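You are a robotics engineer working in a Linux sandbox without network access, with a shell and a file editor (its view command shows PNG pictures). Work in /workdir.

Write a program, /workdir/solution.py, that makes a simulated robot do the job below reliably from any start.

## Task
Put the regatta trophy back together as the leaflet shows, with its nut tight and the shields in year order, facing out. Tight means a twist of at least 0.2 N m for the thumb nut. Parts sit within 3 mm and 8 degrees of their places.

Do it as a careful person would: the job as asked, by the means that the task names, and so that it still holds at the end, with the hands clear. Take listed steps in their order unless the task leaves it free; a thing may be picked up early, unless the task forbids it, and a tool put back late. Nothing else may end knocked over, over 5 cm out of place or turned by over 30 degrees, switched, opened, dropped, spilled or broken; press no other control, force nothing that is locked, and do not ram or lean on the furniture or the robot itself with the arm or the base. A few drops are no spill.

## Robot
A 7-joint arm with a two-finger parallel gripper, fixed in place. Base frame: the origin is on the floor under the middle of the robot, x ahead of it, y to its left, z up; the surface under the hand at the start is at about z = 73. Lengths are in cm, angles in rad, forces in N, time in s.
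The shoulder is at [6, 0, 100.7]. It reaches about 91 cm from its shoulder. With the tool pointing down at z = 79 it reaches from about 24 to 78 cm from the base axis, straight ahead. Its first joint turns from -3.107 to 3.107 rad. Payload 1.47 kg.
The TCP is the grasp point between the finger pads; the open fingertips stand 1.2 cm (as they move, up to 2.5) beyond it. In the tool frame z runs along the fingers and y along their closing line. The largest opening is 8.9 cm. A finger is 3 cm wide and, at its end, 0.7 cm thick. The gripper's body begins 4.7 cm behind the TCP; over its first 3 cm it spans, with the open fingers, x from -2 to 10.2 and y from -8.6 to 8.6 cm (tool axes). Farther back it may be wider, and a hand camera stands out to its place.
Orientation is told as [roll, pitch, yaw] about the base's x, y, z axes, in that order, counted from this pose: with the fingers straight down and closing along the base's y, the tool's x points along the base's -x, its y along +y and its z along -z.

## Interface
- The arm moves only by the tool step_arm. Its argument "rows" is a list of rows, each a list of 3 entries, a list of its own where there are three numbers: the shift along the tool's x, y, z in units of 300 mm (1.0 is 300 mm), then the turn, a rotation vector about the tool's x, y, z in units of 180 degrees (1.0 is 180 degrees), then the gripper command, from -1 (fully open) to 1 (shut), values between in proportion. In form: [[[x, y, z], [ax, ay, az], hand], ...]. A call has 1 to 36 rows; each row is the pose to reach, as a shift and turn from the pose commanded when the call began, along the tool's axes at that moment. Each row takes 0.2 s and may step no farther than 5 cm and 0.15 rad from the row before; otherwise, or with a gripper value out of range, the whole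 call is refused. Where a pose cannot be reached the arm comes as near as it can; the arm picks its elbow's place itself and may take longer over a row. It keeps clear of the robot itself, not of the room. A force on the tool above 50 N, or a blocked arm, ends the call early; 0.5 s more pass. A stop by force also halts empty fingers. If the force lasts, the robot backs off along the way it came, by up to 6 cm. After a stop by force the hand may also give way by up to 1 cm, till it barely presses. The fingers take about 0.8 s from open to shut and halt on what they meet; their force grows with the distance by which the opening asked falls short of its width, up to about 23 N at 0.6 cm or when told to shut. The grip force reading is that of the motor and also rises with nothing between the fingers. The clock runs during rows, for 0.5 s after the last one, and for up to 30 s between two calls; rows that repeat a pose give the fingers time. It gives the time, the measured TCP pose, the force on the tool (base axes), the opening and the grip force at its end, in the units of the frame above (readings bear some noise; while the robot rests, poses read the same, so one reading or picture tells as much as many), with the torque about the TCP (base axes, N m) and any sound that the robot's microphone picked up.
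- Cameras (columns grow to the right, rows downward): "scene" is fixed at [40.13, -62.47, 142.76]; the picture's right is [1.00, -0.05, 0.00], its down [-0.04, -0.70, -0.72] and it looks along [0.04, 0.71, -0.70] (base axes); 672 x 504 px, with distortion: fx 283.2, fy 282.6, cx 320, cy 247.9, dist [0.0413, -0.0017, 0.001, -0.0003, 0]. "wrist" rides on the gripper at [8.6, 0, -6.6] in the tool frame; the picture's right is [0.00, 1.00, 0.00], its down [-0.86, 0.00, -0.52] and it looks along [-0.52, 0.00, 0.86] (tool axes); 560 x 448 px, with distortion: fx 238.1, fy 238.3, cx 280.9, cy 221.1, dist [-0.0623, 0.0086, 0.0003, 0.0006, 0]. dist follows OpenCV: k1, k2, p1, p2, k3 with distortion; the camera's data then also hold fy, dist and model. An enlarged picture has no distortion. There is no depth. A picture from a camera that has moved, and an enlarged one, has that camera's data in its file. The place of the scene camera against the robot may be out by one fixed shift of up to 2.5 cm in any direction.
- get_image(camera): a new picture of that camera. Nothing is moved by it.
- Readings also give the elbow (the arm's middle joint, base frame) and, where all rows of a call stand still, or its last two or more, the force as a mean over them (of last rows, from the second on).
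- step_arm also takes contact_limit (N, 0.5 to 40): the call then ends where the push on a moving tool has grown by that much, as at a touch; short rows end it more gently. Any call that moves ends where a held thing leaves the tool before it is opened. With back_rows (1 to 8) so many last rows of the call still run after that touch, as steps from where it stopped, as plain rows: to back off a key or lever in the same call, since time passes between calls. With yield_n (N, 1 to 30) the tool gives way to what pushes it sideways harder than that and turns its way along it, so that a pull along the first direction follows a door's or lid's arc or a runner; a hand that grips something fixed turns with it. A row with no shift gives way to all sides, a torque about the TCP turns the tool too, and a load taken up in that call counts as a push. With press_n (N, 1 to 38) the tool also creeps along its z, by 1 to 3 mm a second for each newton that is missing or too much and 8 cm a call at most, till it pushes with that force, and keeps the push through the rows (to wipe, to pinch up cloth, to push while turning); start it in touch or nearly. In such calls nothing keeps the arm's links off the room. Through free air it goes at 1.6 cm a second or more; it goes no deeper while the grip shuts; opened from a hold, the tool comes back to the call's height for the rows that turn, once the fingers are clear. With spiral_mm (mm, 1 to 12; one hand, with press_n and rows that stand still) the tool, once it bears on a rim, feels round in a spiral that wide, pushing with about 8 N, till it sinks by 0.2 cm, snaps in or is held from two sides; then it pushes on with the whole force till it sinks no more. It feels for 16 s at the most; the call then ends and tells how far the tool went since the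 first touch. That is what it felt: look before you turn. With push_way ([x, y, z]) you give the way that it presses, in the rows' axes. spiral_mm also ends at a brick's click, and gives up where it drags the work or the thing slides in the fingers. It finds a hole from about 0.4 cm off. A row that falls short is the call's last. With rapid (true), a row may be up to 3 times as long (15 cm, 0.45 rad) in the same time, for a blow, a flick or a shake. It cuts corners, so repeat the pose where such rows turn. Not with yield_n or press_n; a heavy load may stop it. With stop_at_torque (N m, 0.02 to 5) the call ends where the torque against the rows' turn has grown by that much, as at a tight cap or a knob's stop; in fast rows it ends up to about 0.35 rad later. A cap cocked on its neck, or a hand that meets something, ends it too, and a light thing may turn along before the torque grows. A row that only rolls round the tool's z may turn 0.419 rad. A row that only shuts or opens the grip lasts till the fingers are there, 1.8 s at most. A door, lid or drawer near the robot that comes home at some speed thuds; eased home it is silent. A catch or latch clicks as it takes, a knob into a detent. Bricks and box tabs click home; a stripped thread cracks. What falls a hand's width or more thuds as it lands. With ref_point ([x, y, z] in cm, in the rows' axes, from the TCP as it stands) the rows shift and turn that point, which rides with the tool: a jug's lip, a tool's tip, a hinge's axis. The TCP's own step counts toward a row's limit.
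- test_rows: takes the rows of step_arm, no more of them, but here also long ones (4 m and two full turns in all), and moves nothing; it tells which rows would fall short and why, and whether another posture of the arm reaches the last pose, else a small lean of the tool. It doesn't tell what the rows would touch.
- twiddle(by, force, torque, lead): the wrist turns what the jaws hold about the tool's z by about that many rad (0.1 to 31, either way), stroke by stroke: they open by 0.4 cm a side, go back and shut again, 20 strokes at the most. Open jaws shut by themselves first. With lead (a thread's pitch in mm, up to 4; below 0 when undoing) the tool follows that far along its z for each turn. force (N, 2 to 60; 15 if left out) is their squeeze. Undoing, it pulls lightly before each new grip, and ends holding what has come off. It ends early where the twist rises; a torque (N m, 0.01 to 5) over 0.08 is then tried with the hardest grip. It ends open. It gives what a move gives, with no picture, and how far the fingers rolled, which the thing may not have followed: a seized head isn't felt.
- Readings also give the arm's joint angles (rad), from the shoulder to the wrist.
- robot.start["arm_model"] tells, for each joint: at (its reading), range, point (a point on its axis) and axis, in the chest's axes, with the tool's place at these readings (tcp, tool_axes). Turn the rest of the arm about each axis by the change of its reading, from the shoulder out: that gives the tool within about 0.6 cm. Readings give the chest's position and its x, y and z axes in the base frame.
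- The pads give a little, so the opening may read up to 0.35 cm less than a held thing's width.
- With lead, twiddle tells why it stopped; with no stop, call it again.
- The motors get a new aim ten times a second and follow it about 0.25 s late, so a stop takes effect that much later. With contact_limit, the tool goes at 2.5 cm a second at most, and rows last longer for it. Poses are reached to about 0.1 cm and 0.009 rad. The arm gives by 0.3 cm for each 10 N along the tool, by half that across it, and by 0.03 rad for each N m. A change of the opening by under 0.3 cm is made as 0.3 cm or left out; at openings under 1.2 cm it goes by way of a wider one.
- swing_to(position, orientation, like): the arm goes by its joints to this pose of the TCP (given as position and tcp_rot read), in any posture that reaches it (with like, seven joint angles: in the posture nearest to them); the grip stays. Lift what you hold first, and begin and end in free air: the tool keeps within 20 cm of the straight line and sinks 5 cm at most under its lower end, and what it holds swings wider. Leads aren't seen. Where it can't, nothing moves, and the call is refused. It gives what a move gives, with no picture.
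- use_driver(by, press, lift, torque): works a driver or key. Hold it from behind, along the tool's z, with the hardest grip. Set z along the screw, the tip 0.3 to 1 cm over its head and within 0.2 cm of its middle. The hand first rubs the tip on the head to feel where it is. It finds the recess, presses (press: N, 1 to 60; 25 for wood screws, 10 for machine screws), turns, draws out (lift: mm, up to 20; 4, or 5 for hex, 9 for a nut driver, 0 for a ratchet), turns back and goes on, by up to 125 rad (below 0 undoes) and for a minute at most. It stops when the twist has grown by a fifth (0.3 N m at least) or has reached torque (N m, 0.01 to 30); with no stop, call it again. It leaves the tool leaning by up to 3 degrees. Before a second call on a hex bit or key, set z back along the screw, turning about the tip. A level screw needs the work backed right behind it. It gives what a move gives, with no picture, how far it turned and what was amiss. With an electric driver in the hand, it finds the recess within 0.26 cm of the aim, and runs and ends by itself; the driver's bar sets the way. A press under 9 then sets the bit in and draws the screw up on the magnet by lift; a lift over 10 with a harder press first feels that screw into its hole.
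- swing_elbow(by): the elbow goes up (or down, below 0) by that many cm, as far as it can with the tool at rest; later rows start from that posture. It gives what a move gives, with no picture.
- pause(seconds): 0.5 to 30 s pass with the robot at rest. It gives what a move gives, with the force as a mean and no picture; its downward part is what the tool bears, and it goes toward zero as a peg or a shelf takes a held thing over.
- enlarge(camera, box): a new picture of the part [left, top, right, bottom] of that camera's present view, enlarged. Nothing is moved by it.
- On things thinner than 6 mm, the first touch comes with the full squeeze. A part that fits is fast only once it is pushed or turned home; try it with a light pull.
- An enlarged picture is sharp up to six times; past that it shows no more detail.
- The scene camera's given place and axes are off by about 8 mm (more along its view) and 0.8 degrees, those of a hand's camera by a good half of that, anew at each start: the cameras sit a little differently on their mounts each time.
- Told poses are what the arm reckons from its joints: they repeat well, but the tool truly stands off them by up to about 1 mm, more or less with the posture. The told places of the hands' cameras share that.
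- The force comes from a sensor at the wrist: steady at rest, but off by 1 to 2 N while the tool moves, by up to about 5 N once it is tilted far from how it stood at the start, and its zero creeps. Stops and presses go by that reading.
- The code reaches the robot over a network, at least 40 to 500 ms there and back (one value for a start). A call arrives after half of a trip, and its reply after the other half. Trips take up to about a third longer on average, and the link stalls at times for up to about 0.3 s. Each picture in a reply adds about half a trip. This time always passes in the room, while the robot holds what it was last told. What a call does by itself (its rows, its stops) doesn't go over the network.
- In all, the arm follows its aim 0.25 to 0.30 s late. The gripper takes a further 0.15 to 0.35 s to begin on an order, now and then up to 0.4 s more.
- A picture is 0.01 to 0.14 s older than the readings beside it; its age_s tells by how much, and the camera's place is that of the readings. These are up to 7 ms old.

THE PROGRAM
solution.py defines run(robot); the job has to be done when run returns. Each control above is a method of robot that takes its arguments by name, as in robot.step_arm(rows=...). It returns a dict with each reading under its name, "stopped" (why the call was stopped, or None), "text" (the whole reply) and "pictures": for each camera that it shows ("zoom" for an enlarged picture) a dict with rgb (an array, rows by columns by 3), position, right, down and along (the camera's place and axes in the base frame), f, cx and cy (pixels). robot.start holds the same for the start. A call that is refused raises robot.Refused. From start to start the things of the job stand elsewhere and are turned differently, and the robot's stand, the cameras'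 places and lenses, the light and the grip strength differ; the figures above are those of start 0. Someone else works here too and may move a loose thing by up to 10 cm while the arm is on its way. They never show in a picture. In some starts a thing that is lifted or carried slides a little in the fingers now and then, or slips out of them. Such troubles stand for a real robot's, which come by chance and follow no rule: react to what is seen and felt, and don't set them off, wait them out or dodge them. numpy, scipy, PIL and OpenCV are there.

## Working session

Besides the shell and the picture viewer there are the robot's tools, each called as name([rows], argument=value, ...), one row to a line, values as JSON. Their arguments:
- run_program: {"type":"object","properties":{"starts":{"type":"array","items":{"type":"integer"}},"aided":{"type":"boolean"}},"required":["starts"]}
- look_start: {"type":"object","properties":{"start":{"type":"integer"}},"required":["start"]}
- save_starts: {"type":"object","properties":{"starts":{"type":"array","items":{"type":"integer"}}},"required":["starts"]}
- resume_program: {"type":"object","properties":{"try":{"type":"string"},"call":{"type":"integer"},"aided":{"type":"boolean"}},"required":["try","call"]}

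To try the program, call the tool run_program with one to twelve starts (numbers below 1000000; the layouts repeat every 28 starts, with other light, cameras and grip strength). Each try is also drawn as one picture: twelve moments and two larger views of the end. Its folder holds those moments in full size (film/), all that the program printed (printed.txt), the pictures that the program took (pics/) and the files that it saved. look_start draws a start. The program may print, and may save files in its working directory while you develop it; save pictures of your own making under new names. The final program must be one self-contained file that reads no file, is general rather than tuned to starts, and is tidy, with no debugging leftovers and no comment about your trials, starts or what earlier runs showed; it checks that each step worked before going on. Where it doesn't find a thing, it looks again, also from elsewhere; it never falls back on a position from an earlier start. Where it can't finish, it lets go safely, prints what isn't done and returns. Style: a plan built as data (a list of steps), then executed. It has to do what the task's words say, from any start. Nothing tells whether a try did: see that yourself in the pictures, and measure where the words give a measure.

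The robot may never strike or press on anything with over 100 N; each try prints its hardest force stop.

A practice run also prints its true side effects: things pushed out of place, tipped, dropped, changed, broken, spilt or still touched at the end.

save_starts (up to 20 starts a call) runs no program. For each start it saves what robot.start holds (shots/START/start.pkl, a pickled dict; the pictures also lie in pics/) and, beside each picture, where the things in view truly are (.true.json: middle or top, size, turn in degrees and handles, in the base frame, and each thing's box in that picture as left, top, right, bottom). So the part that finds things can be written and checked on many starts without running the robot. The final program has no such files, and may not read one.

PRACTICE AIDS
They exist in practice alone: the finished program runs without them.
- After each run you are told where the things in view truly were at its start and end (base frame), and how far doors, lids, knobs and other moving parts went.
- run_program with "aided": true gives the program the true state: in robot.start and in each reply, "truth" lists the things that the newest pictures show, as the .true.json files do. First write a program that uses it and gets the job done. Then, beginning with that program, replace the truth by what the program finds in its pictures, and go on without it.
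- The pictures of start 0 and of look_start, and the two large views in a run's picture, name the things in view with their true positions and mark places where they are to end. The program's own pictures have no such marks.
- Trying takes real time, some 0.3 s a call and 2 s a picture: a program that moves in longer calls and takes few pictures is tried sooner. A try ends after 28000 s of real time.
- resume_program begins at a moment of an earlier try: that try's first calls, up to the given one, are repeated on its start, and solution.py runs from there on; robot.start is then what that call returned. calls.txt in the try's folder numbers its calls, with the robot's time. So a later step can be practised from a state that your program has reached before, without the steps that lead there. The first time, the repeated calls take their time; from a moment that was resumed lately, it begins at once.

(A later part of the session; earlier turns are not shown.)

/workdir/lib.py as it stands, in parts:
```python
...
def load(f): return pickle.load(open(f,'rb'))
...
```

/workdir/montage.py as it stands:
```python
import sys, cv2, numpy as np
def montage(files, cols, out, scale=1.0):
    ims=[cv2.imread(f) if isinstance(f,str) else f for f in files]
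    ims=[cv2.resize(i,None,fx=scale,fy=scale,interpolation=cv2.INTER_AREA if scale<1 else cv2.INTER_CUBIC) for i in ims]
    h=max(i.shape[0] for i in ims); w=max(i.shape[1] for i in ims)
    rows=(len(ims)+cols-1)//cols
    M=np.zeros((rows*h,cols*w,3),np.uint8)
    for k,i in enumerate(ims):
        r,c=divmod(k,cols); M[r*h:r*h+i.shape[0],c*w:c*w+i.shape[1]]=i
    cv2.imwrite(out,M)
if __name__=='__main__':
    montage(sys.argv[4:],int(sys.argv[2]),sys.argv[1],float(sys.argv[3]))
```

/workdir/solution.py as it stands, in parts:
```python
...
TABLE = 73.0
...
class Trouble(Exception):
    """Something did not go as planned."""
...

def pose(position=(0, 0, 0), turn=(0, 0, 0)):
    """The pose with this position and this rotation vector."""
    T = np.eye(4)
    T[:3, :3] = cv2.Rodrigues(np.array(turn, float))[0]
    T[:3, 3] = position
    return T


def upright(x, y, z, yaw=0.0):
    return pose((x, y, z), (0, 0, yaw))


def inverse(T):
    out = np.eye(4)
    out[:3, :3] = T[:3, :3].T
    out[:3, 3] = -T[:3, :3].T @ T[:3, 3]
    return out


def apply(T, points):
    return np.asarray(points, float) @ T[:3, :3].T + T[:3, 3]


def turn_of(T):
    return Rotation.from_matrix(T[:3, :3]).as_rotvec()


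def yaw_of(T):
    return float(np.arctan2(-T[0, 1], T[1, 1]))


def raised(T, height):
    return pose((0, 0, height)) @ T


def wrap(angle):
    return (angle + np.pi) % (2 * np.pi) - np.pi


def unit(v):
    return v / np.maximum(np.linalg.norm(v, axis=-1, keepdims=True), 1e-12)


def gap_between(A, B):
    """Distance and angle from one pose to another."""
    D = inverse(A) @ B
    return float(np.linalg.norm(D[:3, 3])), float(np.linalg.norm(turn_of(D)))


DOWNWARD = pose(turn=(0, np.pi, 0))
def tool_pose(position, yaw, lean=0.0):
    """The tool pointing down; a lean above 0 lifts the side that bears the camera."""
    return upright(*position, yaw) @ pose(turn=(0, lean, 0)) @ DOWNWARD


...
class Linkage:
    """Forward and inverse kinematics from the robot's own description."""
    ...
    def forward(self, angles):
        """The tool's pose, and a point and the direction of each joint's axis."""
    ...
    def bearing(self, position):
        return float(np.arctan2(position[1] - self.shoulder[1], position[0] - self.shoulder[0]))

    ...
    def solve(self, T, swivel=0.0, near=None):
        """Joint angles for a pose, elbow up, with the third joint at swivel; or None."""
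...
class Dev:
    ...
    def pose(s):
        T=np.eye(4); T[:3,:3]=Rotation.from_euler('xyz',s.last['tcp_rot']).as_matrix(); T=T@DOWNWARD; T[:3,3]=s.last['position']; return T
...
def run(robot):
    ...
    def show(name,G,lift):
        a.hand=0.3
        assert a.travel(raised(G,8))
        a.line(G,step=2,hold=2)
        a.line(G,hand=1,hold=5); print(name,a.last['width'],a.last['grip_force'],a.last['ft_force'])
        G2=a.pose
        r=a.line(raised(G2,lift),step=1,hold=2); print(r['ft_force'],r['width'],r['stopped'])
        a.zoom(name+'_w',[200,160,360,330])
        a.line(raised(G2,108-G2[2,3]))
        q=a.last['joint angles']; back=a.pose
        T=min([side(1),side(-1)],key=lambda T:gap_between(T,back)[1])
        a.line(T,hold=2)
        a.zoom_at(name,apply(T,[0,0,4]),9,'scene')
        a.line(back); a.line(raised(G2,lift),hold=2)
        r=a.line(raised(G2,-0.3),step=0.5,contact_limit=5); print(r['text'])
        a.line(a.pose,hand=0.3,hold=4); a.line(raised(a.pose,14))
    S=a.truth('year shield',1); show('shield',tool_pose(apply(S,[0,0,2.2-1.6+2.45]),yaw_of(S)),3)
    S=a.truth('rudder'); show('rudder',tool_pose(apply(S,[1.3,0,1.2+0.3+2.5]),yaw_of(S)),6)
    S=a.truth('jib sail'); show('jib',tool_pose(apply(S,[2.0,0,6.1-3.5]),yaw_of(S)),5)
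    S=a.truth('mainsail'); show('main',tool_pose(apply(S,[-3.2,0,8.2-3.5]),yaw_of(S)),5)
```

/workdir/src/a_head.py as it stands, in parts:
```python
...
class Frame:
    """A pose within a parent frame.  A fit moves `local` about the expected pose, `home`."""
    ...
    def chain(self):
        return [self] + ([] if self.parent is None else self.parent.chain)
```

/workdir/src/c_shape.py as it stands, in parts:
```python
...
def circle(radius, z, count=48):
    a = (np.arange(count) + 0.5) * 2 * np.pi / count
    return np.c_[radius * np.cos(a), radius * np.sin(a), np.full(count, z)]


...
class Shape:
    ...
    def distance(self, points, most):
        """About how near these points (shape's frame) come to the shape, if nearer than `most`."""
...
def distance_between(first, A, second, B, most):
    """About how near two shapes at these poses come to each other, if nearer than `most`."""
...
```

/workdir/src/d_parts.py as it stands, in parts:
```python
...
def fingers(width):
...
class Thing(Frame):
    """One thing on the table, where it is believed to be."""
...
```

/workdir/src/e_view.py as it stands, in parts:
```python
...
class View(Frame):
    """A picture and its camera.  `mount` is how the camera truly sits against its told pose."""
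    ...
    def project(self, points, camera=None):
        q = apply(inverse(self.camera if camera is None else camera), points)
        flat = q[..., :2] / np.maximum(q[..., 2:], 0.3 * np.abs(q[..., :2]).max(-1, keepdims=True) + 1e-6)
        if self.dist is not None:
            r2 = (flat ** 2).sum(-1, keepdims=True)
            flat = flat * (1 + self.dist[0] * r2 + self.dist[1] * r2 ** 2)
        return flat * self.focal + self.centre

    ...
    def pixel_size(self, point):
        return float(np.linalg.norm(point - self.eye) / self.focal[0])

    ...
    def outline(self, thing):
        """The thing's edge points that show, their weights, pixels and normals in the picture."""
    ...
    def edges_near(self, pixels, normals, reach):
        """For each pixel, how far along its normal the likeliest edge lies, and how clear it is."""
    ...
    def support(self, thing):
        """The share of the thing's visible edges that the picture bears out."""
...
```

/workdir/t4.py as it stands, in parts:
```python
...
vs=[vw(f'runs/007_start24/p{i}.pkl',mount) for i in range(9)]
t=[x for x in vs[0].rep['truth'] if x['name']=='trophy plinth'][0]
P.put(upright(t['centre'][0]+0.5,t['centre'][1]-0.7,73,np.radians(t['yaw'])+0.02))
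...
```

View /workdir/tmp/m.png

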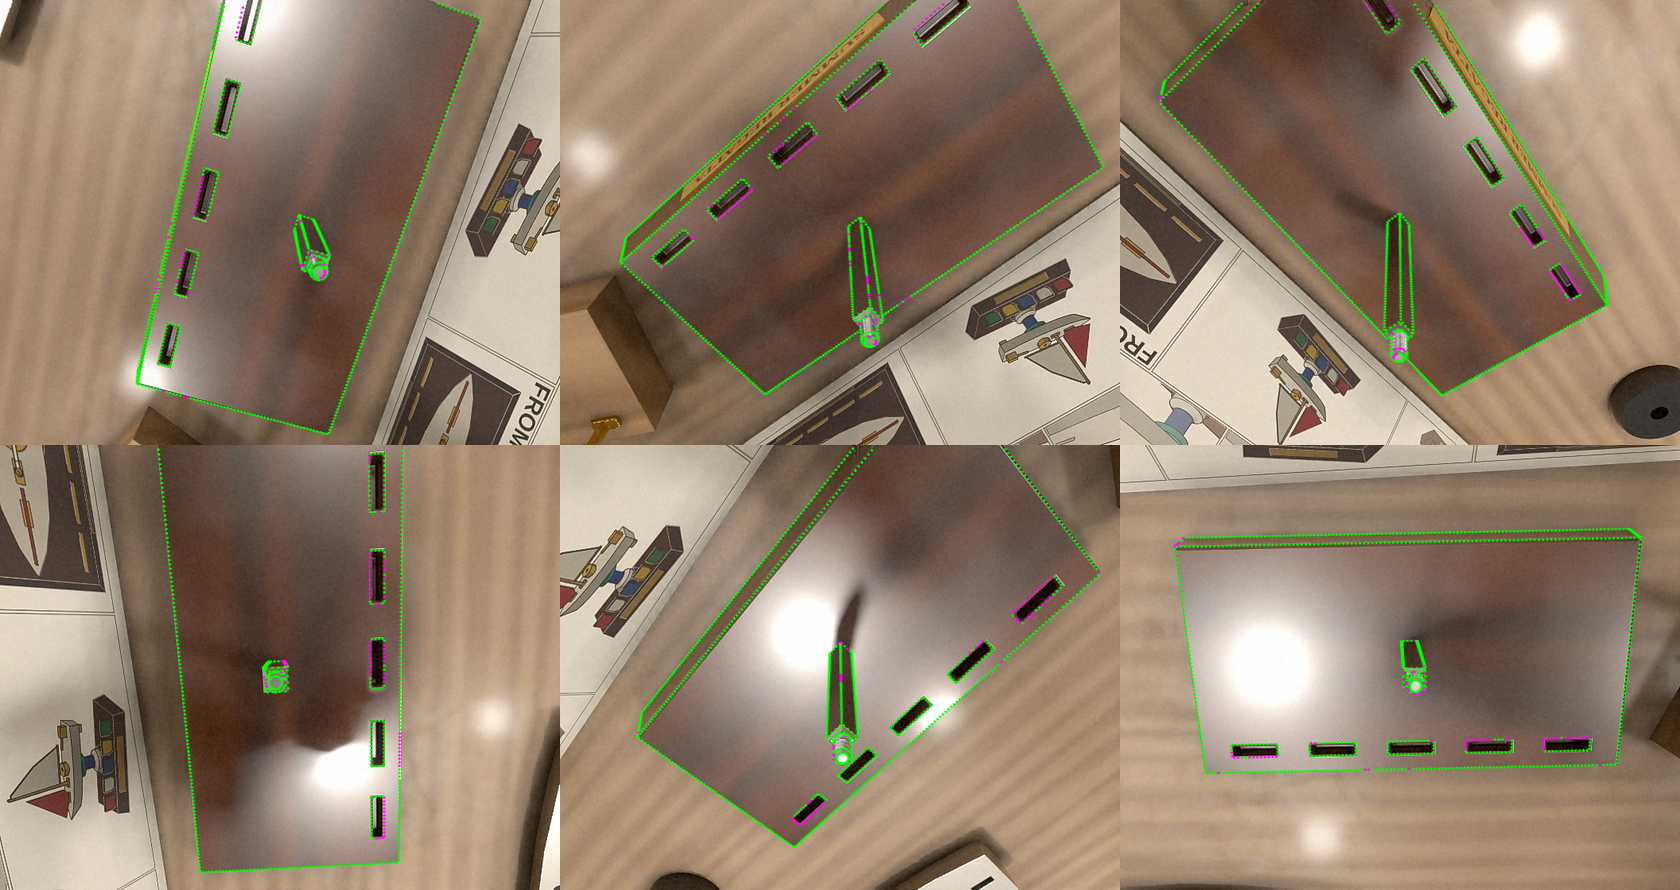

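```bash
cd /workdir; cat > src/f_motion.py <<'E'
# ---------------------------------------------------------------- moving

Stance = namedtuple("Stance", "tool angles cost")  # the angles are those for the raised pose


class Arm:
    """Moves the hand among the things whose places are known."""

    def __init__(self, robot):
        self.robot, self.linkage = robot, Linkage(robot.start)
        self.hand, self.jaws = Frame(), -1.0
        self.things, self.load = [], None
        self.note(robot.start)

    def note(self, reading):
        T = pose(reading["position"])
        T[:3, :3] = Rotation.from_euler("xyz", reading["tcp_rot"]).as_matrix()
        self.hand.put(T @ DOWNWARD)
        self.reading, self.angles = reading, np.array(reading["joint angles"])
        self.width = round(max(reading["width"], 0.0), 1)
        return reading["stopped"]

    def move(self, T, step=3.0, **options):
        """Goes straight to a pose.  Gives the reason if it is stopped on the way."""
        while True:
            D = inverse(self.hand.pose) @ T
            shift, turn = D[:3, 3], turn_of(D)
            count = int(max(np.linalg.norm(shift) / step, np.linalg.norm(turn) / 0.1)) + 1
            parts = [min(k / count, 1.0) for k in range(1, count + 2)][:36]
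            rows = [[list(part * shift / 30), list(part * turn / np.pi), self.jaws] for part in parts]
            stopped = self.note(self.robot.step_arm(rows=rows, **options))
            if stopped or parts[-1] == 1.0:
                return stopped

    def rise(self, height, step=3.0):
        return self.move(raised(self.hand.pose, height), step)

    def set_jaws(self, width):
        self.jaws = float(np.clip(1 - (width - 0.07) / 4.44, -1, 1))
        return self.note(self.robot.step_arm(rows=[[[0, 0, 0], [0, 0, 0], self.jaws]] * 3))

    def clearance(self, T, width, angles=None, loaded=False, most=3.0):
        """The least gap between the room's things and the arm with its tool at T."""
        bodies = [(GRIPPER, T, 0.5), (fingers(round(width, 1)), T, 0.0)]
        if loaded and self.load:
            bodies.append((self.load.shape, T @ inverse(self.hand.pose) @ self.load.pose, 0.0))
        standing = [thing for thing in self.things if thing is not self.load]
        for shape, A, spare in bodies:
            most = min(most, apply(A, shape.vertices)[:, 2].min() - TABLE - spare + 0.3)
            for thing in standing:
                most = distance_between(shape, A, thing.shape, thing.pose, most + spare) - spare
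        if angles is not None:
            joints = self.linkage.forward(angles)[1]
            links = np.vstack([np.linspace(joints[3], joints[5], 10), np.linspace(joints[5], joints[6], 4)])
            most = min(most, links[:, 2].min() - TABLE - 7.0)
            for thing in standing:
                most = thing.shape.distance(apply(inverse(thing.pose), links), most + 7.0) - 7.0
        return most

    def stance(self, T, width, rise):
        """How the arm can come straight down on T from `rise` above it; or None."""
        gap = min(self.clearance(raised(T, height), width, most=1.0)
                  for height in np.linspace(0, rise, int(rise / 2) + 2))
        if gap < 0.2:
            return None
        options = []
        for swivel in (0.0, 0.4, -0.4, 0.8, -0.8):
            low = self.linkage.solve(T, swivel)
            high = None if low is None else self.linkage.solve(raised(T, rise), swivel, low)
            ease = min(self.linkage.ease(low), self.linkage.ease(high))
            if ease > 0.1 and abs(high[6] - low[6]) < 1 and self.clearance(T, width, low) > 0.2:
                cost = 3 * max(0.3 - ease, 0) + 0.5 * abs(swivel) + 2 * max(0.45 - gap, 0)
                options.append(Stance(T, high, cost + 0.02 * abs(high[6])))
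            if ease > 0.3 or (low is None and not swivel):
                break
        return min(options, key=lambda option: option.cost, default=None)

    def aloft(self, angles, height):
        """A posture over the given one with hand and load that high above the table; or None."""
        T = self.linkage.forward(angles)[0]
        bodies = [(GRIPPER, T), (fingers(self.width), T)]
        if self.load:
            bodies.append((self.load.shape, T @ inverse(self.hand.pose) @ self.load.pose))
        lowest = min(apply(A, shape.vertices)[:, 2].min() for shape, A in bodies)
        if lowest >= TABLE + height:
            return angles
        inward = np.r_[unit(self.linkage.shoulder[:2] - T[:2, 3]), 0]
        for pull in (0, 4, -4, 8, -8, 12, 18):
            above = pose(pull * inward) @ raised(T, TABLE + height - lowest)
            found = self.linkage.solve(above, angles[2], angles)
            if found is not None:
                found[6] = np.clip(angles[6] + wrap(found[6] - angles[6]), -2.9, 2.9)
            if self.linkage.ease(found) > 0.1:
                return found
        return None

    def route(self, goal):
        """Postures that lead to the goal with room to spare on the way."""
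        def room(angles):
            return self.clearance(self.linkage.forward(angles)[0], self.width, angles, True)

        def legs(postures, length):
            for a, b in zip(postures, postures[1:]):
                count = int(np.ceil((np.abs(b - a) * (1, 1, 1, 1, 0.5, 0.5, 0.25)).max() / length))
                yield from np.linspace(a, b, count + 1)[1:]

        needed = 0.8 * min(room(self.angles), room(goal)) - 0.1
        nearby = gap_between(self.hand.pose, self.linkage.forward(goal)[0])[0] < 8
        for height in (0,) * nearby + (10, 15, 20, 25, 30, 35):
            postures = [self.angles, self.aloft(self.angles, height), self.aloft(goal, height), goal]
            if all(angles is not None for angles in postures) \
                    and all(room(angles) >= needed for angles in legs(postures, 0.03)):
                return list(legs(postures, 0.7))
        raise Trouble("no free way for the arm")

    def travel(self, T, angles):
        """Swings through free air to a pose."""
        postures = self.route(angles)
        for posture, A in zip(postures, [self.linkage.forward(p)[0] for p in postures[:-1]] + [T]):
            turn = Rotation.from_matrix((A @ DOWNWARD)[:3, :3]).as_euler("xyz")
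            try:
                stopped = self.note(self.robot.swing_to(position=list(A[:3, 3]), orientation=list(turn),
                                                        like=list(posture)))
            except self.robot.Refused as refusal:
                raise Trouble(f"the arm cannot swing there: {refusal}") from None
            if stopped:
                raise Trouble(stopped)


E
cat > src/g_sight.py <<'E'
# ---------------------------------------------------------------- seeing

STANDING = (0.5, 0.5, 0.04, 0.002, 0.002, 0.05)  # slack of a thing on the table
SEATED = (0.06, 0.06, 0.02, 0.03, 0.03, 0.03)  # slack of a part in its seat
WOBBLE = (0.04, 0.04, 0.04, 0.001, 0.001, 0.001)  # slack of a told camera pose
MOUNTING = (0.8, 0.8, 0.8, 0.01, 0.01, 0.01)  # slack of the camera on its bracket


class Eye:
    """The camera on the hand."""

    def __init__(self, arm):
        self.arm, self.mount = arm, Frame()
        self.lens = View(arm.robot.start["pictures"]["wrist"], self.mount)
        self.on_tool = inverse(arm.hand.pose) @ self.lens.local

    def look(self, points=None, margin=0.0):
        """A new picture; enlarged to these points and a margin round them, if they are given."""
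        arm = self.arm
        if points is None:
            picture = arm.robot.get_image(camera="wrist")["pictures"]["wrist"]
        else:
            around = (points[:, None] + margin * np.vstack([np.eye(3), -np.eye(3)])).reshape(-1, 3)
            pixels = self.lens.project(around, arm.hand.pose @ self.on_tool @ self.mount.local)
            low, high = np.clip([pixels.min(0), pixels.max(0)], 0, self.lens.size)
            half = self.lens.size * max(((high - low) / self.lens.size).max(), 0.2) / 2
            middle = np.clip((low + high) / 2, half, self.lens.size - half)
            corners = [int(value) for value in np.r_[middle - half, middle + half]]
            picture = arm.robot.enlarge(camera="wrist", box=corners)["pictures"]["zoom"]
        return View(picture, self.mount, [(fingers(arm.width), arm.hand.pose)], arm.things)

    def aim(self, point, distance, yaw, lean):
        """The tool pose from which the point shows at this distance, clear of the fingers."""
        T = tool_pose((0, 0, 0), yaw, lean)
        camera = T @ self.on_tool
        T[:3, 3] = point - apply(camera, distance * unit(np.array([0.0, -0.25, 1.0])))
        return T

    def visit(self, point, distance, yaw, leans):
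        """Takes the camera to where it sees the point, if the arm can get there."""
        for lean in leans:
            T = self.aim(point, distance, yaw, lean)
            stance = self.arm.stance(T, self.arm.width, 0.0)
            if stance and self.arm.clearance(T, self.arm.width, stance.angles, True) > 2.0:
                self.arm.travel(T, stance.angles)
                self.arm.move(T)
                return True
        return False

    def calibrate(self, plinth):
        """Finds how the camera sits on its bracket, from looks at the plinth from all sides."""
        views = []
        heading = self.arm.linkage.bearing(plinth.pose[:3, 3])
        for turn, lean in ((0.9, 0), (1.6, 0.5), (2.4, -0.1), (3.14, 0.6), (3.9, -0.1), (4.7, 0.5), (5.4, 0)):
            if not self.visit(apply(plinth.pose, (0, 0, 4)), 27, heading + turn, (lean, 0.2)):
                continue
            view = self.look(apply(plinth.pose, plinth.shape.vertices), 1.5)
            tries = []
            for x, y, _ in [(0, 0, 0), *circle(1.3, 0, 8)]:
                view.local = pose((x, y, 0)) @ view.home
                fit([(view, plinth)], {view: (1, 1, 1, 0.02, 0.02, 0.02)}, (1.0, 0.7, 0.5, 0.3, 0.2, 0.1))
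                tries.append((view.support(plinth), view.local))
            support, view.local = max(tries, key=lambda attempt: attempt[0])
            if support > 0.5:
                views.append(view)
                slack = {self.mount: MOUNTING, plinth: (3, 3, 0.03, 0.001, 0.001, 0.1)}
                fit([(view, plinth) for view in views], slack | dict.fromkeys(views, WOBBLE), (0.1, 0.1, 0.05))
        if len(views) < 3:
            raise Trouble("the plinth did not show well enough to set up the camera")


E
cat > src/h_job.py <<'E'
# ---------------------------------------------------------------- the job

Step = namedtuple("Step", "part base seat stroke action")  # stroke: the way from first touch to the seat

PLAN = [
    Step("blue shield", "plinth", upright(0.0, -4.5, 3.4), 1.2, "slot"),
    Step("white shield", "plinth", upright(-4.2, -4.5, 3.4), 1.2, "slot"),
    Step("red shield", "plinth", upright(-8.4, -4.5, 3.4), 1.2, "slot"),
    Step("yellow shield", "plinth", upright(4.2, -4.5, 3.4), 1.2, "slot"),
    Step("green shield", "plinth", upright(8.4, -4.5, 3.4), 1.2, "slot"),
    Step("round tier", "plinth", upright(0, 0.7, 3.4), 11.1, "thread"),
    Step("bell foot", "plinth", upright(0, 0.7, 5.2), 9.3, "thread"),
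    Step("column", "plinth", upright(0, 0.7, 6.8), 7.7, "thread"),
    Step("sea disc", "plinth", upright(0, 0.7, 9.4), 5.1, "thread"),
    Step("hull", "plinth", upright(0, 0.7, 10.6), 3.9, "thread"),
    Step("thumb nut", "plinth", upright(0, 0.7, 13.2), 1.3, "screw"),
    Step("rudder", "hull", upright(7.6, 0, 2.6), 4.0, "slot"),
    Step("mainsail", "hull", upright(-2.9, 0, 2.6), 2.2, "slot"),
    Step("jib", "hull", upright(-6.0, 0, 2.6), 2.2, "slot"),
]
KINDS = {"plinth": PLINTH, "strip": STRIP, "block": BLOCK, "leaflet": LEAFLET, "round tier": TIER,
         "bell foot": BELL, "column": COLUMN, "sea disc": DISC, "hull": HULL, "thumb nut": NUT,
         "rudder": RUDDER, "mainsail": MAINSAIL, "jib": JIB,
         **{f"{colour} shield": SHIELD for colour in ("red", "white", "blue", "yellow", "green")}}
HELD = (0.08, 0.04, 0.08, 0.01, 0.015, 0.015)
PLAY = 1.2  # how much wider than a part the jaws open


def level(T):
    return upright(*T[:3, 3], yaw_of(T))


class Job:
    def __init__(self, robot):
        self.robot, self.arm = robot, Arm(robot)
        self.eye = Eye(self.arm)
        self.things = {name: Thing(name, kind) for name, kind in KINDS.items()}
        self.hold = Frame()

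    def group(self, thing):
        """The things that stand together with this one."""
        return [other for other in self.arm.things if other.chain[-1] is thing.chain[-1]]

    def top(self, thing):
        return max(apply(other.pose, other.shape.vertices)[:, 2].max() for other in self.group(thing))

    def pick_rise(self, part, T, width):
        lowest = apply(T, fingers(round(width, 1)).vertices)[:, 2].min()
        return max(self.top(part) + 2.0 - lowest, 6.0)

    def place_rise(self, part, base, goal):
        return self.top(base) + 1.5 - apply(goal, part.shape.vertices)[:, 2].min()

    def best_stance(self, part, where, tool, width, rise):
        spins = np.arange(16) * np.pi / 8 if part.kind.round else [0.0]
        stances = [self.arm.stance(where @ upright(yaw=spin) @ tool, width, rise) for spin in spins]
        return min(filter(None, stances), key=lambda stance: stance.cost, default=None)

    def choose_grip(self, part, base, goal):
        best, least = None, np.inf
        for grip in sorted(part.kind.grips, key=lambda grip: grip.cost):
            if grip.cost >= least:
                break
            width = grip.width + PLAY
            rise = self.pick_rise(part, part.pose @ grip.tool, width)
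            pick = self.best_stance(part, level(part.pose), grip.tool, width, rise)
            place = pick and self.best_stance(part, goal, grip.tool, width, self.place_rise(part, base, goal))
            if place and grip.cost + pick.cost + place.cost < least:
                best, least = (grip, pick, rise), grip.cost + pick.cost + place.cost
        if best is None:
            raise Trouble(f"no grip on the {part.name} serves")
        return best

    def refit(self, view, thing, reaches=(0.6, 0.4, 0.25, 0.15, 0.08, 0.05, 0.05)):
        group = self.group(thing)
        slack = {other: STANDING if other.parent is None else SEATED for other in group}
        fit([(view, other) for other in group], slack, reaches)

    def refit_load(self, view):
        fit([(view, self.arm.load)], {self.hold: HELD}, (0.2, 0.12, 0.08, 0.05, 0.05))

    def fetch(self, part, base, goal):
        arm = self.arm
        grip, pick, rise = self.choose_grip(part, base, goal)
        spin = inverse(level(part.pose)) @ pick.tool @ inverse(grip.tool)
        arm.set_jaws(grip.width + PLAY)
        arm.travel(raised(pick.tool, rise), pick.angles)
        arm.move(raised(pick.tool, rise))
        view = self.eye.look(apply(part.pose, part.shape.vertices), 2.5)
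        self.refit(view, part)
        log("pick", view, [part] + ([part.parent] if part.parent else []), cost=grip.cost)
        tool = level(part.pose) @ spin @ grip.tool
        arm.move(raised(tool, rise))
        arm.move(raised(tool, 4.0))
        stopped = arm.move(tool, 0.5, contact_limit=6)
        if stopped:
            raise Trouble(stopped)
        arm.set_jaws(0.0)
        print("  width", arm.reading["width"], arm.reading["grip_force"], arm.reading["ft_force"])
        D = inverse(arm.hand.pose) @ part.pose @ spin @ grip.tool
        self.hold.put(pose((D[0, 3], 0, D[2, 3]), (0, turn_of(D)[1], 0)), arm.hand)
        part.put(inverse(grip.tool), self.hold)
        arm.load = part
        stopped = arm.rise(4.5, 1.0) or arm.rise(rise - 4.5)
        if stopped:
            raise Trouble(stopped)
        view = self.eye.look(apply(part.pose, part.shape.vertices), 1.0)
        self.refit_load(view)
        log("held", view, [part], hold=self.hold)

    def install(self, step):
        arm, part, base = self.arm, self.things[step.part], self.things[step.base]
        self.fetch(part, base, base.pose @ step.seat)
        goal = base.pose @ step.seat
        rise = self.place_rise(part, base, goal)
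        place = self.best_stance(part, goal, inverse(part.pose) @ arm.hand.pose, arm.width + PLAY, rise)
        if place is None:
            raise Trouble("no stance")
        seat = step.seat @ upright(yaw=yaw_of(inverse(goal) @ place.tool @ inverse(arm.hand.pose) @ part.pose))

        def tool(height, shift=(0, 0)):
            return raised(base.pose @ seat @ upright(*shift), height) @ inverse(part.pose) @ arm.hand.pose

        arm.travel(raised(place.tool, rise), place.angles)
        arm.move(tool(rise))
        view = self.eye.look(apply(base.pose, base.shape.vertices), 1.0)
        self.refit(view, base)
        log("base", view, [base])
        arm.move(tool(step.stroke + 0.8))
        mouth = apply(raised(base.pose @ seat, step.stroke), part.shape.vertices)
        view = self.eye.look(np.vstack([mouth, apply(part.pose, part.shape.vertices)]), 2.5)
        self.refit(view, base, (0.15, 0.08, 0.05, 0.05))
        self.refit_load(view)
        log("near", view, [base, part], hold=self.hold)
        for _ in range(2):
            arm.move(tool(step.stroke + 0.3))
            print("  miss", (inverse(raised(base.pose @ seat, step.stroke + 0.3)) @ part.pose)[:3, 3].round(3))

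        def height():
            return float((inverse(base.pose @ seat) @ part.pose)[2, 3])

        def report(word, stopped):
            print(" ", word, round(height(), 2), (inverse(base.pose @ seat) @ part.pose)[:2, 3].round(2),
                  arm.reading["ft_force"], arm.reading["wrist_torque"], (stopped or "")[:60])

        if step.action == "screw":
            report("touch", arm.move(tool(0.0), 0.1, contact_limit=3))
            for _ in range(6):
                arm.note(self.robot.twiddle(by=20, torque=0.3, lead=1.0))
                report("twiddle", "")
                print(arm.reading["text"].split("chest axes")[-1][55:], arm.reading["stopped"])
                truth(["thumb nut", "boat hull", "trophy plinth"])
                if arm.reading["stopped"] or height() < 0.05:
                    break
        else:
            for shift in [(0, 0), (0.08, 0), (-0.08, 0), (0, 0.1), (0, -0.1), (0.16, 0), (-0.16, 0)]:
                arm.move(tool(step.stroke + 0.3, shift))
                stopped = arm.move(tool(step.stroke - 0.5, shift), 0.12, contact_limit=3)
                report(f"enter {shift}", stopped)
                if height() < step.stroke - 0.35:
                    break
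            if height() > 1.0:
                report("down", arm.move(tool(0.4, shift), 0.4, contact_limit=5))
            report("seat", arm.move(tool(-0.2, shift), 0.12, contact_limit=4))
        arm.set_jaws(arm.width + PLAY)
        arm.load = None
        part.put(seat, base)
        arm.rise(max(self.pick_rise(part, arm.hand.pose, arm.width), 5.0))
        view = self.eye.look(apply(part.pose, part.shape.vertices), 2.5)
        self.refit(view, base)
        log("done", view, [base, part], hold=part)


E
cat > dev_log.py <<'E'
# ---- development hooks
import pickle, time, traceback
DEV = {"n": 0, "truth": {}}
np.set_printoptions(precision=3, suppress=True, linewidth=170)
def draw(v, things, gamma=0.75):
    im = ((v.rgb[..., ::-1] / 255.) ** gamma * 255).astype(np.uint8).copy()
    for t in things:
        pts, w, px, n = v.outline(t)
        if not len(px): continue
        r = max(1.2, 0.05 / v.pixel_size(pts.mean(0)))
        off, cl = v.edges_near(px, n, r)
        for p, o, c in zip(px, off, cl):
            cv2.circle(im, (int(round(p[0] * 16)), int(round(p[1] * 16))), 10, (0, 255, 0) if abs(o) < r and c > 0.4 else (255, 0, 255), -1, cv2.LINE_AA, 4)
    return im
def log(word, view, things, hold=None, **more):
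    DEV["n"] += 1
    name = f"{DEV['n']:03d}_{word}_{things[0].name.split()[0]}"
    im = draw(view, things); cv2.putText(im, name, (4, 14), 0, 0.5, (0, 255, 255), 1)
    cv2.imwrite(name + ".jpg", im)
    extra = ""
    if hold is not None:
        D = inverse(hold.home) @ hold.local; extra = f"{D[:3,3].round(2)} {np.degrees(turn_of(D)).round(1)}"
    print(" ", name, [round(view.support(t), 2) for t in things], extra, {k: round(v, 2) for k, v in more.items()} or "")
    job = DEV["job"]
    pickle.dump(dict(call=DEV["calls"], pic=DEV["pic"], mount=view.mount.local, hand=job.arm.hand.pose, width=job.arm.width,
                     truth=DEV.get("last_truth"), hold=(job.hold.home, job.hold.local),
                     things={t.name: (t.home, t.local, getattr(t.parent, "name", None if t.parent is None else "hold")) for t in job.arm.things}),
                open(name + ".pkl", "wb"))
def truth(names):
    for n in names:
        for t in DEV["truth"].get(n, []): print("   T", n, t["centre"], t["yaw"], t["tilt"])
class Spy:
    def __init__(s, r): s.r = r; s.start = r.start; s.Refused = r.Refused; DEV["calls"] = 0; s.take(r.start)
    def take(s, rep):
        cur = {}
        for t in rep.get("truth") or []: cur.setdefault(t["name"], []).append(t)
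        for n, ts in cur.items():
            old = DEV["truth"].get(n)
            held = DEV.get("job") and DEV["job"].arm.load
            if old and n != "year shield" and np.linalg.norm(np.subtract(old[0]["centre"], ts[0]["centre"])) > 0.45 and not (held and held.name.split()[-1] in n or held and held.name in n):
                print("   MOVED", n, old[0]["centre"], ts[0]["centre"], old[0]["yaw"], ts[0]["yaw"], ts[0]["tilt"], "call", DEV["calls"])
        DEV["truth"].update(cur); DEV["last_truth"] = rep.get("truth")
        if rep.get("pictures"): DEV["pic"] = list(rep["pictures"].values())[0]
    def __getattr__(s, name):
        def call(**kw):
            rep = getattr(s.r, name)(**kw); DEV["calls"] += 1; s.take(rep); return rep
        return call
def from_truth(job):
    def T(n, i=0):
        t = DEV["truth"][n][i]; return upright(t["centre"][0], t["centre"][1], TABLE, np.radians(t["yaw"]))
    th = job.things
    th["plinth"].put(T("trophy plinth")); th["hull"].put(T("boat hull") @ upright(0.73))
    for n in ("round tier", "bell foot", "column", "sea disc", "thumb nut"): th[n].put(T(n))
    th["strip"].put(T("shield strip")); th["block"].put(T("sail block"))
    th["leaflet"].put(T([n for n in DEV["truth"] if "leaf" in n][0]))
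    for i, c in enumerate(("white", "green", "yellow", "red", "blue")): th[c + " shield"].put(upright(5.6 * (i - 2), 0, 2), th["strip"])
    th["mainsail"].put(pose((-8.15, 2.9, 4.4), (0, 0.03, 0)), th["block"]); th["jib"].put(upright(7.95, 2.95, 4.4), th["block"])
    th["rudder"].put(upright(1.42, -3.05, 4.4), th["block"])
    job.arm.things[:] = th.values()
E
cat > dev_run.py <<'E'
def run(robot):
    robot = Spy(robot); job = DEV["job"] = Job(robot); arm = job.arm
    arm.rise(max(0, 106 - arm.hand.pose[2, 3]))
    need = ["trophy plinth", "boat hull", "round tier", "bell foot", "column", "sea disc", "thumb nut", "shield strip", "sail block"]
    for az in (0.9, 0.2, -0.4, 1.5):
        if all(n in DEV["truth"] for n in need) and any("leaf" in n for n in DEV["truth"]): break
        T = tool_pose((6 + 48 * np.cos(az), 48 * np.sin(az), 112), az + 1.57); arm.travel(T, arm.linkage.solve(T)); job.eye.look()
    from_truth(job)
    job.eye.calibrate(job.things["plinth"])
    print("mount", job.eye.mount.local[:3, 3], turn_of(job.eye.mount.local))
    for step in PLAN:
        print(step.part, "call", DEV["calls"], "t", arm.reading["clock"])
        try: job.install(step)
        except Trouble as e:
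            print("TROUBLE", e); job.eye.look(); robot.get_image(camera="scene"); truth(list(DEV["truth"])); return
    arm.rise(5)
E
cat > build.sh <<'E'
#!/bin/bash
cd /workdir; cat src/[a-z]_*.py "$@" > solution.py; python -m py_compile solution.py && wc -l solution.py
E
chmod +x build.sh; ./build.sh dev_log.py dev_run.py; grep -h '"name"' shots/0/pics/000_scene.true.json | head -3; python -c "
import json
print(set(t['name'] for s in range(28) for t in json.load(open(f'/workdir/shots/{s}/pics/000_scene.true.json'))['things']))"
```

```text
959 solution.py
{"time_s": 0.0, "things": [{"name": "trophy plinth", "centre": [42.7, 42.8, 80.2], "size": [23.6, 12.6, 14.5], "yaw": -39.0, "tilt": 0, "foot_top_z": [73.0, 87.5], "box": [284, 161, 344, 209]}, {"name": "round tier", "centre": [7.6, 68.8, 73.9], "size": [5.8, 5.8, 1.8], "yaw": -159.0, "tilt": 0, "foot_top_z": [73.0, 74.8], "box": [234, 159, 247, 168]}, {"name": "bell foot", "centre": [26.3, 52.3, 73.8], "size": [4.6, 4.6, 1.6], "yaw": 2.0, "tilt": 0, "foot_top_z": [73.0, 74.6], "box": [272, 177, 282, 185]}, {"name": "column", "centre": [27.1, 69.0, 74.3], "size": [2.6, 2.6, 2.6], "yaw": 176.0, "tilt": 0, "foot_top_z": [73.0, 75.6], "box": [277, 157, 283, 164]}, {"name": "sea disc", "centre": [20.4, 57.8, 73.6], "size": [5.0, 5.0, 1.2], "yaw": 65.0, "tilt": 0, "foot_top_z": [73.0, 74.2], "box": [260, 170, 271, 177]}, {"name": "boat hull", "centre": [17.5, 46.0, 74.3], "size": [20.0, 5.6, 2.6], "yaw": -44.0, "tilt": 0, "foot_top_z": [73.0, 75.6], "box": [241, 176, 275, 200]}, {"name": "mainsail", "centre": [60.6, 30.3, 83.0], "size": [9.0, 0.8, 15.9], "yaw": -51.0, "tilt": 2, "foot_top_z": [74.9, 91.2], "box": [350, 164, 369, 201]}, {"name": "jib sail", "centre": [67.5, 21.6, 81.3], "size": [5.9, 0.8, 12.2], "yaw": -51.0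, "tilt": 0, "foot_top_z": [75.2, 87.4], "box": [375, 194, 392, 215]}, {"name": "rudder", "centre": [58.6, 23.1, 76.2], "size": [4.7, 1.0, 5.6], "yaw": -51.0, "tilt": 0, "foot_top_z": [73.4, 79.0], "box": [353, 205, 363, 213]}, {"name": "year shield", "centre": [45.1, 14.7, 76.0], "size": [3.4, 0.4, 4.4], "yaw": -48.0, "tilt": 0, "foot_top_z": [73.8, 78.2], "box": [319, 223, 326, 234]}, {"name": "year shield", "centre": [33.9, 27.2, 76.0], "size": [3.4, 0.4, 4.4], "yaw": -48.0, "tilt": 0, "foot_top_z": [73.8, 78.2], "box": [289, 203, 296, 213]}, {"name": "year shield", "centre": [48.8, 10.5, 76.0], "size": [3.4, 0.4, 4.4], "yaw": -48.0, "tilt": 0, "foot_top_z": [73.8, 78.2], "box": [330, 230, 338, 241]}, {"name": "year shield", "centre": [41.3, 18.9, 76.0], "size": [3.4, 0.4, 4.4], "yaw": -48.0, "tilt": 0, "foot_top_z": [73.8, 78.2], "box": [309, 216, 316, 226]}, {"name": "year shield", "centre": [37.6, 23.1, 76.0], "size": [3.4, 0.4, 4.4], "yaw": -48.0, "tilt": 0, "foot_top_z": [73.8, 78.2], "box": [298, 209, 306, 219]}, {"name": "thumb nut", "centre": [28.0, 31.0, 73.7], "size": [2.7, 2.7, 1.4], "yaw": 101.0, "tilt": 0, "foot_top_z": [73.0, 74.4], "box": [275, 205, 282, 211]}, {"name": "shield strip", "centre": [41.3, 18.9, 74.0], "size": [28.0, 5.0, 2.0], "yaw": -48.0, "tilt": 0, "foot_top_z": [73.0, 75.0], "box": [283, 207, 345, 250]}]}
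{'rudder', 'leaflet', 'year shield', 'trophy plinth', 'bell foot', 'mainsail', 'jib sail', 'sea disc', 'red lead', 'column', 'boat hull', 'thumb nut', 'round tier', 'sail block', 'red plug', 'shield strip'}
```

run_program(starts=[0], aided=true)

```text
start 0: the program ran to its end; ended at 336 s after 215 calls; force stops 0; side effects: none; picture: runs/010_start0/film.png
truly, at the start (base frame, cm): trophy plinth middle [42.7, 42.8, 80.2], turned -39.0 degrees; round tier middle [7.6, 68.8, 73.9], turned -159.0 degrees; bell foot middle [26.3, 52.3, 73.8], turned 2.0 degrees; column middle [27.1, 69.0, 74.3], turned 176.0 degrees; sea disc middle [20.4, 57.8, 73.6], turned 65.0 degrees; boat hull middle [17.5, 46.0, 74.3], turned -44.0 degrees; mainsail middle [60.6, 30.3, 83.0], turned -51.0 degrees; jib sail middle [67.5, 21.6, 81.3], turned -51.0 degrees; rudder middle [58.6, 23.1, 76.2], turned -51.0 degrees; year shield middle [45.1, 14.7, 76.0], turned -48.0 degrees; year shield middle [33.9, 27.2, 76.0], turned -48.0 degrees; year shield middle [48.8, 10.5, 76.0], turned -48.0 degrees; year shield middle [41.3, 18.9, 76.0], turned -48.0 degrees; year shield middle [37.6, 23.1, 76.0], turned -48.0 degrees; thumb nut middle [28.0, 31.0, 73.7], turned 101.0 degrees; shield strip middle [41.3, 18.9, 74.0], turned -48.0 degrees
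truly, at the end (base frame, cm): trophy plinth middle [42.7, 42.8, 80.2], turned -39.0 degrees; round tier middle [43.1, 43.4, 77.3], turned 27.0 degrees; bell foot middle [26.0, 52.1, 73.8], turned 6.0 degrees; column middle [27.1, 69.0, 74.3], turned 176.0 degrees; sea disc middle [20.4, 57.8, 73.6], turned 65.0 degrees; boat hull middle [17.5, 46.0, 74.3], turned -44.0 degrees; mainsail middle [60.6, 30.3, 83.0], turned -51.0 degrees; jib sail middle [67.5, 21.6, 81.3], turned -51.0 degrees; rudder middle [58.6, 23.1, 76.2], turned -51.0 degrees; year shield middle [33.4, 44.6, 77.4], turned -39.0 degrees; year shield middle [36.6, 42.0, 77.4], turned -39.0 degrees; year shield middle [39.9, 39.3, 77.4], turned -39.0 degrees; year shield middle [43.2, 36.8, 77.4], turned -39.0 degrees; year shield middle [46.4, 33.9, 77.4], turned -40.0 degrees; thumb nut middle [28.0, 31.0, 73.7], turned 101.0 degrees; leaflet middle [56.8, 55.4, 86.3], turned -45.0 degrees
0.01] [-0.1, -0.1, 0.1] [0.05, -0.04, 0.0] stopped in row 9: the force on the tool changed by as much a
  020_done_plinth [0.83, 0.74] [-0.04 -0.18  0.  ] [-1.  -0.4 -1.1] 
green shield call 143 t 219.1
  021_pick_green [0.95, 0.97]  {'cost': np.float64(0.0)}
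  width 0.38 20.9 [-0.5, -0.1, 0.2]
  022_held_green [0.85] [-0.   -0.05 -0.06] [ 0.5  0.4 -0.4] 
  023_base_plinth [0.83]  
  024_near_plinth [0.79, 0.81] [-0.08 -0.06 -0.04] [ 0.8 -0.4 -0.5] 
  miss [-0.036  0.013 -0.021]
  miss [-0.023  0.012 -0.023]
  enter (0, 0) 0.71 [-0.05 -0.01] [-0.8, 0.0, -0.4] [0.03, -0.08, 0.0] 
  seat 0.03 [-0.05  0.04] [-1.0, 0.6, 0.2] [0.04, -0.01, 0.01] stopped in row 9: the force on the tool changed by as much a
  025_done_plinth [0.85, 0.75] [ 0.01  0.18 -0.  ] [ 0.5  0.6 -0.7] 
round tier call 169 t 255.6
  026_pick_round [0.79]  {'cost': np.float64(0.61)}
  width 5.35 23.2 [-0.5, 0.3, 0.1]
  027_held_round [0.91] [ 0.1   0.08 -0.05] [-0.1  0.1 -0.1] 
  028_base_plinth [0.86]  
  029_near_plinth [0.92, 0.91] [ 0.1  -0.1  -0.06] [ 0.2  0.5 -0.1] 
  miss [ 0.006  0.012 -0.029]
  miss [ 0.006  0.008 -0.019]
  enter (0, 0) 10.61 [-0.08 -0.03] [-0.2, -0.6, -0.3] [0.08, -0.01, 0.06] 
  down 0.45 [-0.05  0.04] [-0.3, -0.7, -0.5] [0.08, -0.03, 0.07] 
  seat 0.19 [-0.02  0.03] [0.1, -0.7, 0.6] [0.05, -0.08, 0.08] stopped in row 6: the force on the tool changed by as much a
  030_done_plinth [0.89, 0.79] [0.06 0.   0.02] [-0.   0.7  0.5] 
bell foot call 200 t 311.0
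  031_pick_bell [0.91]  {'cost': np.float64(0.79)}
  width 4.23 22.4 [-0.5, -1.0, 0.3]
  032_held_bell [0.94] [ 0.1  -0.04 -0.01] [ 0.2 -0.   0.1] 
TROUBLE the held thing left the tool; the commanded pose is now the measured one
   T trophy plinth [42.7, 42.8, 80.2] -39.0 0
   T round tier [43.1, 43.4, 77.3] 27.0 0
   T bell foot [26.0, 52.1, 73.8] 6.0 0
   T column [27.1, 69.0, 74.3] 176.0 0
   T sea disc [20.4, 57.8, 73.6] 65.0 0
   T boat hull [17.5, 46.0, 74.3] -44.0 0
   T mainsail [60.6, 30.3, 83.0] -51.0 2
   T jib sail [67.5, 21.6, 81.3] -51.0 0
   T rudder [58.6, 23.1, 76.2] -51.0 0
   T year shield [33.4, 44.6, 77.4] -39.0 0
   T year shield [36.6, 42.0, 77.4] -39.0 0
   T year shield [39.9, 39.3, 77.4] -39.0 0
   T year shield [43.2, 36.8, 77.4] -39.0 4
   T year shield [46.4, 33.9, 77.4] -40.0 3
   T thumb nut [28.0, 31.0, 73.7] 101.0 0
   T shield strip [41.4, 19.0, 74.0] -48.0 0
   T leaflet [56.8, 55.4, 86.3] -45.0 0
   T sail block [60.8, 25.2, 75.2] -51.0 0
   T red plug [2.7, 76.5, 73.6] -45.0 90
```

```bash
cd /workdir; cat runs/010_start0/printed.txt | head -80; tail -22 runs/010_start0/calls.txt; python montage.py tmp/m.png 4 0.9 runs/010_start0/00[1-5]*.jpg runs/010_start0/02[4-9]*.jpg runs/010_start0/03[0-2]*.jpg
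```

```text
mount [0.247 0.125 0.715] [0.001 0.002 0.005]
blue shield call 27 t 38.6
  001_pick_blue [0.97, 0.97]  {'cost': np.float64(0.61)}
  width 0.38 20.7 [0.0, -0.8, 0.2]
  002_held_blue [0.0] [0. 0. 0.] [0. 0. 0.] 
  003_base_plinth [0.77]  
  004_near_plinth [0.83, 0.0] [0. 0. 0.] [0. 0. 0.] 
  miss [-0.075 -0.013  0.056]
  miss [ 0.066 -0.027 -0.054]
  enter (0, 0) 1.02 [-0.08 -0.01] [0.2, -0.7, -0.1] [0.1, 0.06, 0.02] stopped in row 7: the force on the tool changed by as much a
  enter (0.08, 0) 1.06 [ 0.01 -0.  ] [-0.1, -0.4, 0.3] [0.1, -0.01, 0.06] stopped in row 6: the force on the tool changed by as much a
  enter (-0.08, 0) 1.06 [ 0.01 -0.01] [-0.6, -0.9, -0.2] [0.07, 0.0, 0.06] stopped in row 6: the force on the tool changed by as much a
  enter (0, 0.1) 1.24 [-0.03  0.11] [0.1, -0.5, 0.4] [0.05, 0.02, 0.04] stopped in row 6: the force on the tool changed by as much a
  enter (0, -0.1) 0.66 [-0.02 -0.1 ] [-0.1, -0.5, -0.3] [0.08, 0.02, 0.05] 
  seat 0.03 [ 0.01 -0.06] [0.0, -0.5, 0.4] [0.07, -0.03, 0.06] stopped in row 9: the force on the tool changed by as much a
  005_done_plinth [0.76, 0.95] [-0.04  0.06  0.  ] [ 0.  -0.2 -0.7] 
white shield call 62 t 94.8
  006_pick_white [0.92, 0.93]  {'cost': np.float64(0.0)}
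  width 0.38 20.1 [0.2, -0.6, 0.0]
  007_held_white [0.85] [-0.01  0.05 -0.  ] [-0.5 -0.2  0.7] 
  008_base_plinth [0.78]  
  009_near_plinth [0.82, 0.8] [-0.07  0.03 -0.06] [-0.4 -0.2  0.4] 
  miss [-0.004  0.044  0.057]
  miss [ 0.023 -0.037 -0.034]
  enter (0, 0) 0.65 [0.   0.05] [-0.1, -0.4, -0.7] [0.06, -0.02, 0.0] 
  seat 0.08 [-0.01  0.02] [-0.1, -0.7, 0.1] [0.07, 0.01, 0.01] stopped in row 9: the force on the tool changed by as much a
  010_done_plinth [0.84, 0.95] [-0.04  0.   -0.  ] [-0.4  0.2  0. ] 
red shield call 89 t 135.9
  011_pick_red [0.94, 0.97]  {'cost': np.float64(0.0)}
  width 0.38 20.4 [0.0, -0.4, 0.0]
  012_held_red [0.8] [-0.01 -0.05 -0.06] [ 0.6 -0.9 -0.4] 
  013_base_plinth [0.8]  
  014_near_plinth [0.88, 0.82] [-0.02 -0.03 -0.04] [ 0.3 -0.5 -0.3] 
  miss [ 0.042 -0.013  0.045]
  miss [ 0.062 -0.023 -0.066]
  enter (0, 0) 1.07 [-0.02  0.03] [-0.1, -0.7, -0.6] [0.07, 0.02, -0.02] stopped in row 6: the force on the tool changed by as much a
  enter (0.08, 0) 0.74 [ 0.07 -0.02] [-0.2, -0.1, -0.4] [0.08, -0.01, 0.0] 
  seat 0.05 [ 0.07 -0.  ] [-0.6, -0.3, 0.3] [0.03, -0.02, 0.0] stopped in row 9: the force on the tool changed by as much a
  015_done_plinth [0.87, 0.94] [ 0.02 -0.06 -0.  ] [-1.7 -0.6 -0.6] 
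yellow shield call 117 t 179.5
  016_pick_yellow [0.91, 0.97]  {'cost': np.float64(0.0)}
  width 0.38 20.6 [-0.3, -0.3, 0.0]
  017_held_yellow [0.82] [ 0.01 -0.05 -0.07] [ 0.6 -0.3 -0.3] 
  018_base_plinth [0.8]  
  019_near_plinth [0.78, 0.76] [-0.01 -0.04 -0.05] [ 0.4  0.1 -0.4] 
  miss [-0.086 -0.045  0.06 ]
  miss [-0.004  0.074 -0.049]
  enter (0, 0) 0.65 [ 0.04 -0.02] [0.5, 0.1, -0.6] [0.05, -0.08, 0.01] 
  seat 0.07 [-0.04 -0.01] [-0.1, -0.1, 0.1] [0.05, -0.04, 0.0] stopped in row 9: the force on the tool changed by as much a
  020_done_plinth [0.83, 0.74] [-0.04 -0.18  0.  ] [-1.  -0.4 -1.1] 
green shield call 143 t 219.1
  021_pick_green [0.95, 0.97]  {'cost': np.float64(0.0)}
  width 0.38 20.9 [-0.5, -0.1, 0.2]
  022_held_green [0.85] [-0.   -0.05 -0.06] [ 0.5  0.4 -0.4] 
  023_base_plinth [0.83]  
  024_near_plinth [0.79, 0.81] [-0.08 -0.06 -0.04] [ 0.8 -0.4 -0.5] 
  miss [-0.036  0.013 -0.021]
  miss [-0.023  0.012 -0.023]
  enter (0, 0) 0.71 [-0.05 -0.01] [-0.8, 0.0, -0.4] [0.03, -0.08, 0.0] 
  seat 0.03 [-0.05  0.04] [-1.0, 0.6, 0.2] [0.04, -0.01, 0.01] stopped in row 9: the force on the tool changed by as much a
  025_done_plinth [0.85, 0.75] [ 0.01  0.18 -0.  ] [ 0.5  0.6 -0.7] 
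round tier call 169 t 255.6
  026_pick_round [0.79]  {'cost': np.float64(0.61)}
  width 5.35 23.2 [-0.5, 0.3, 0.1]
  027_held_round [0.91] [ 0.1   0.08 -0.05] [-0.1  0.1 -0.1] 
  028_base_plinth [0.86]  
  029_near_plinth [0.92, 0.91] [ 0.1  -0.1  -0.06] [ 0.2  0.5 -0.1] 
  miss [ 0.006  0.012 -0.029]
  miss [ 0.006  0.008 -0.019]
  enter (0, 0) 10.61 [-0.08 -0.03] [-0.2, -0.6, -0.3] [0.08, -0.01, 0.06] 
  down 0.45 [-0.05  0.04] [-0.3, -0.7, -0.5] [0.08, -0.03, 0.07] 
  seat 0.19 [-0.02  0.03] [0.1, -0.7, 0.6] [0.05, -0.08, 0.08] stopped in row 6: the force on the tool changed by as much a
  030_done_plinth [0.89, 0.79] [0.06 0.   0.02] [-0.   0.7  0.5] 
bell foot call 200 t 311.0
  031_pick_bell [0.91]  {'cost': np.float64(0.79)}
  width 4.23 22.4 [-0.5, -1.0, 0.3]
  032_held_bell [0.94] [ 0.1  -0.04 -0.01] [ 0.2 -0.   0.1] 
TROUBLE the held thing left the tool; the commanded pose is now the measured one
   T trophy plinth [42.7, 42.8, 80.2] -39.0 0
   T round tier [43.1, 43.4, 77.3] 27.0 0
194 296.6 s step_arm
195 299.0 s step_arm
196 305.2 s step_arm
197 307.2 s step_arm
198 309.0 s step_arm
199 311.0 s step_arm
200 311.3 s enlarge
201 316.7 s step_arm
202 318.7 s swing_to
203 319.8 s swing_to
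204 321.0 s step_arm
205 321.3 s enlarge
206 322.6 s step_arm
207 323.9 s step_arm
208 326.7 s step_arm
209 328.7 s step_arm
210 330.7 s step_arm
211 331.9 s step_arm
212 332.1 s enlarge
213 334.8 s swing_to
214 335.1 s get_image
215 335.5 s get_image
```

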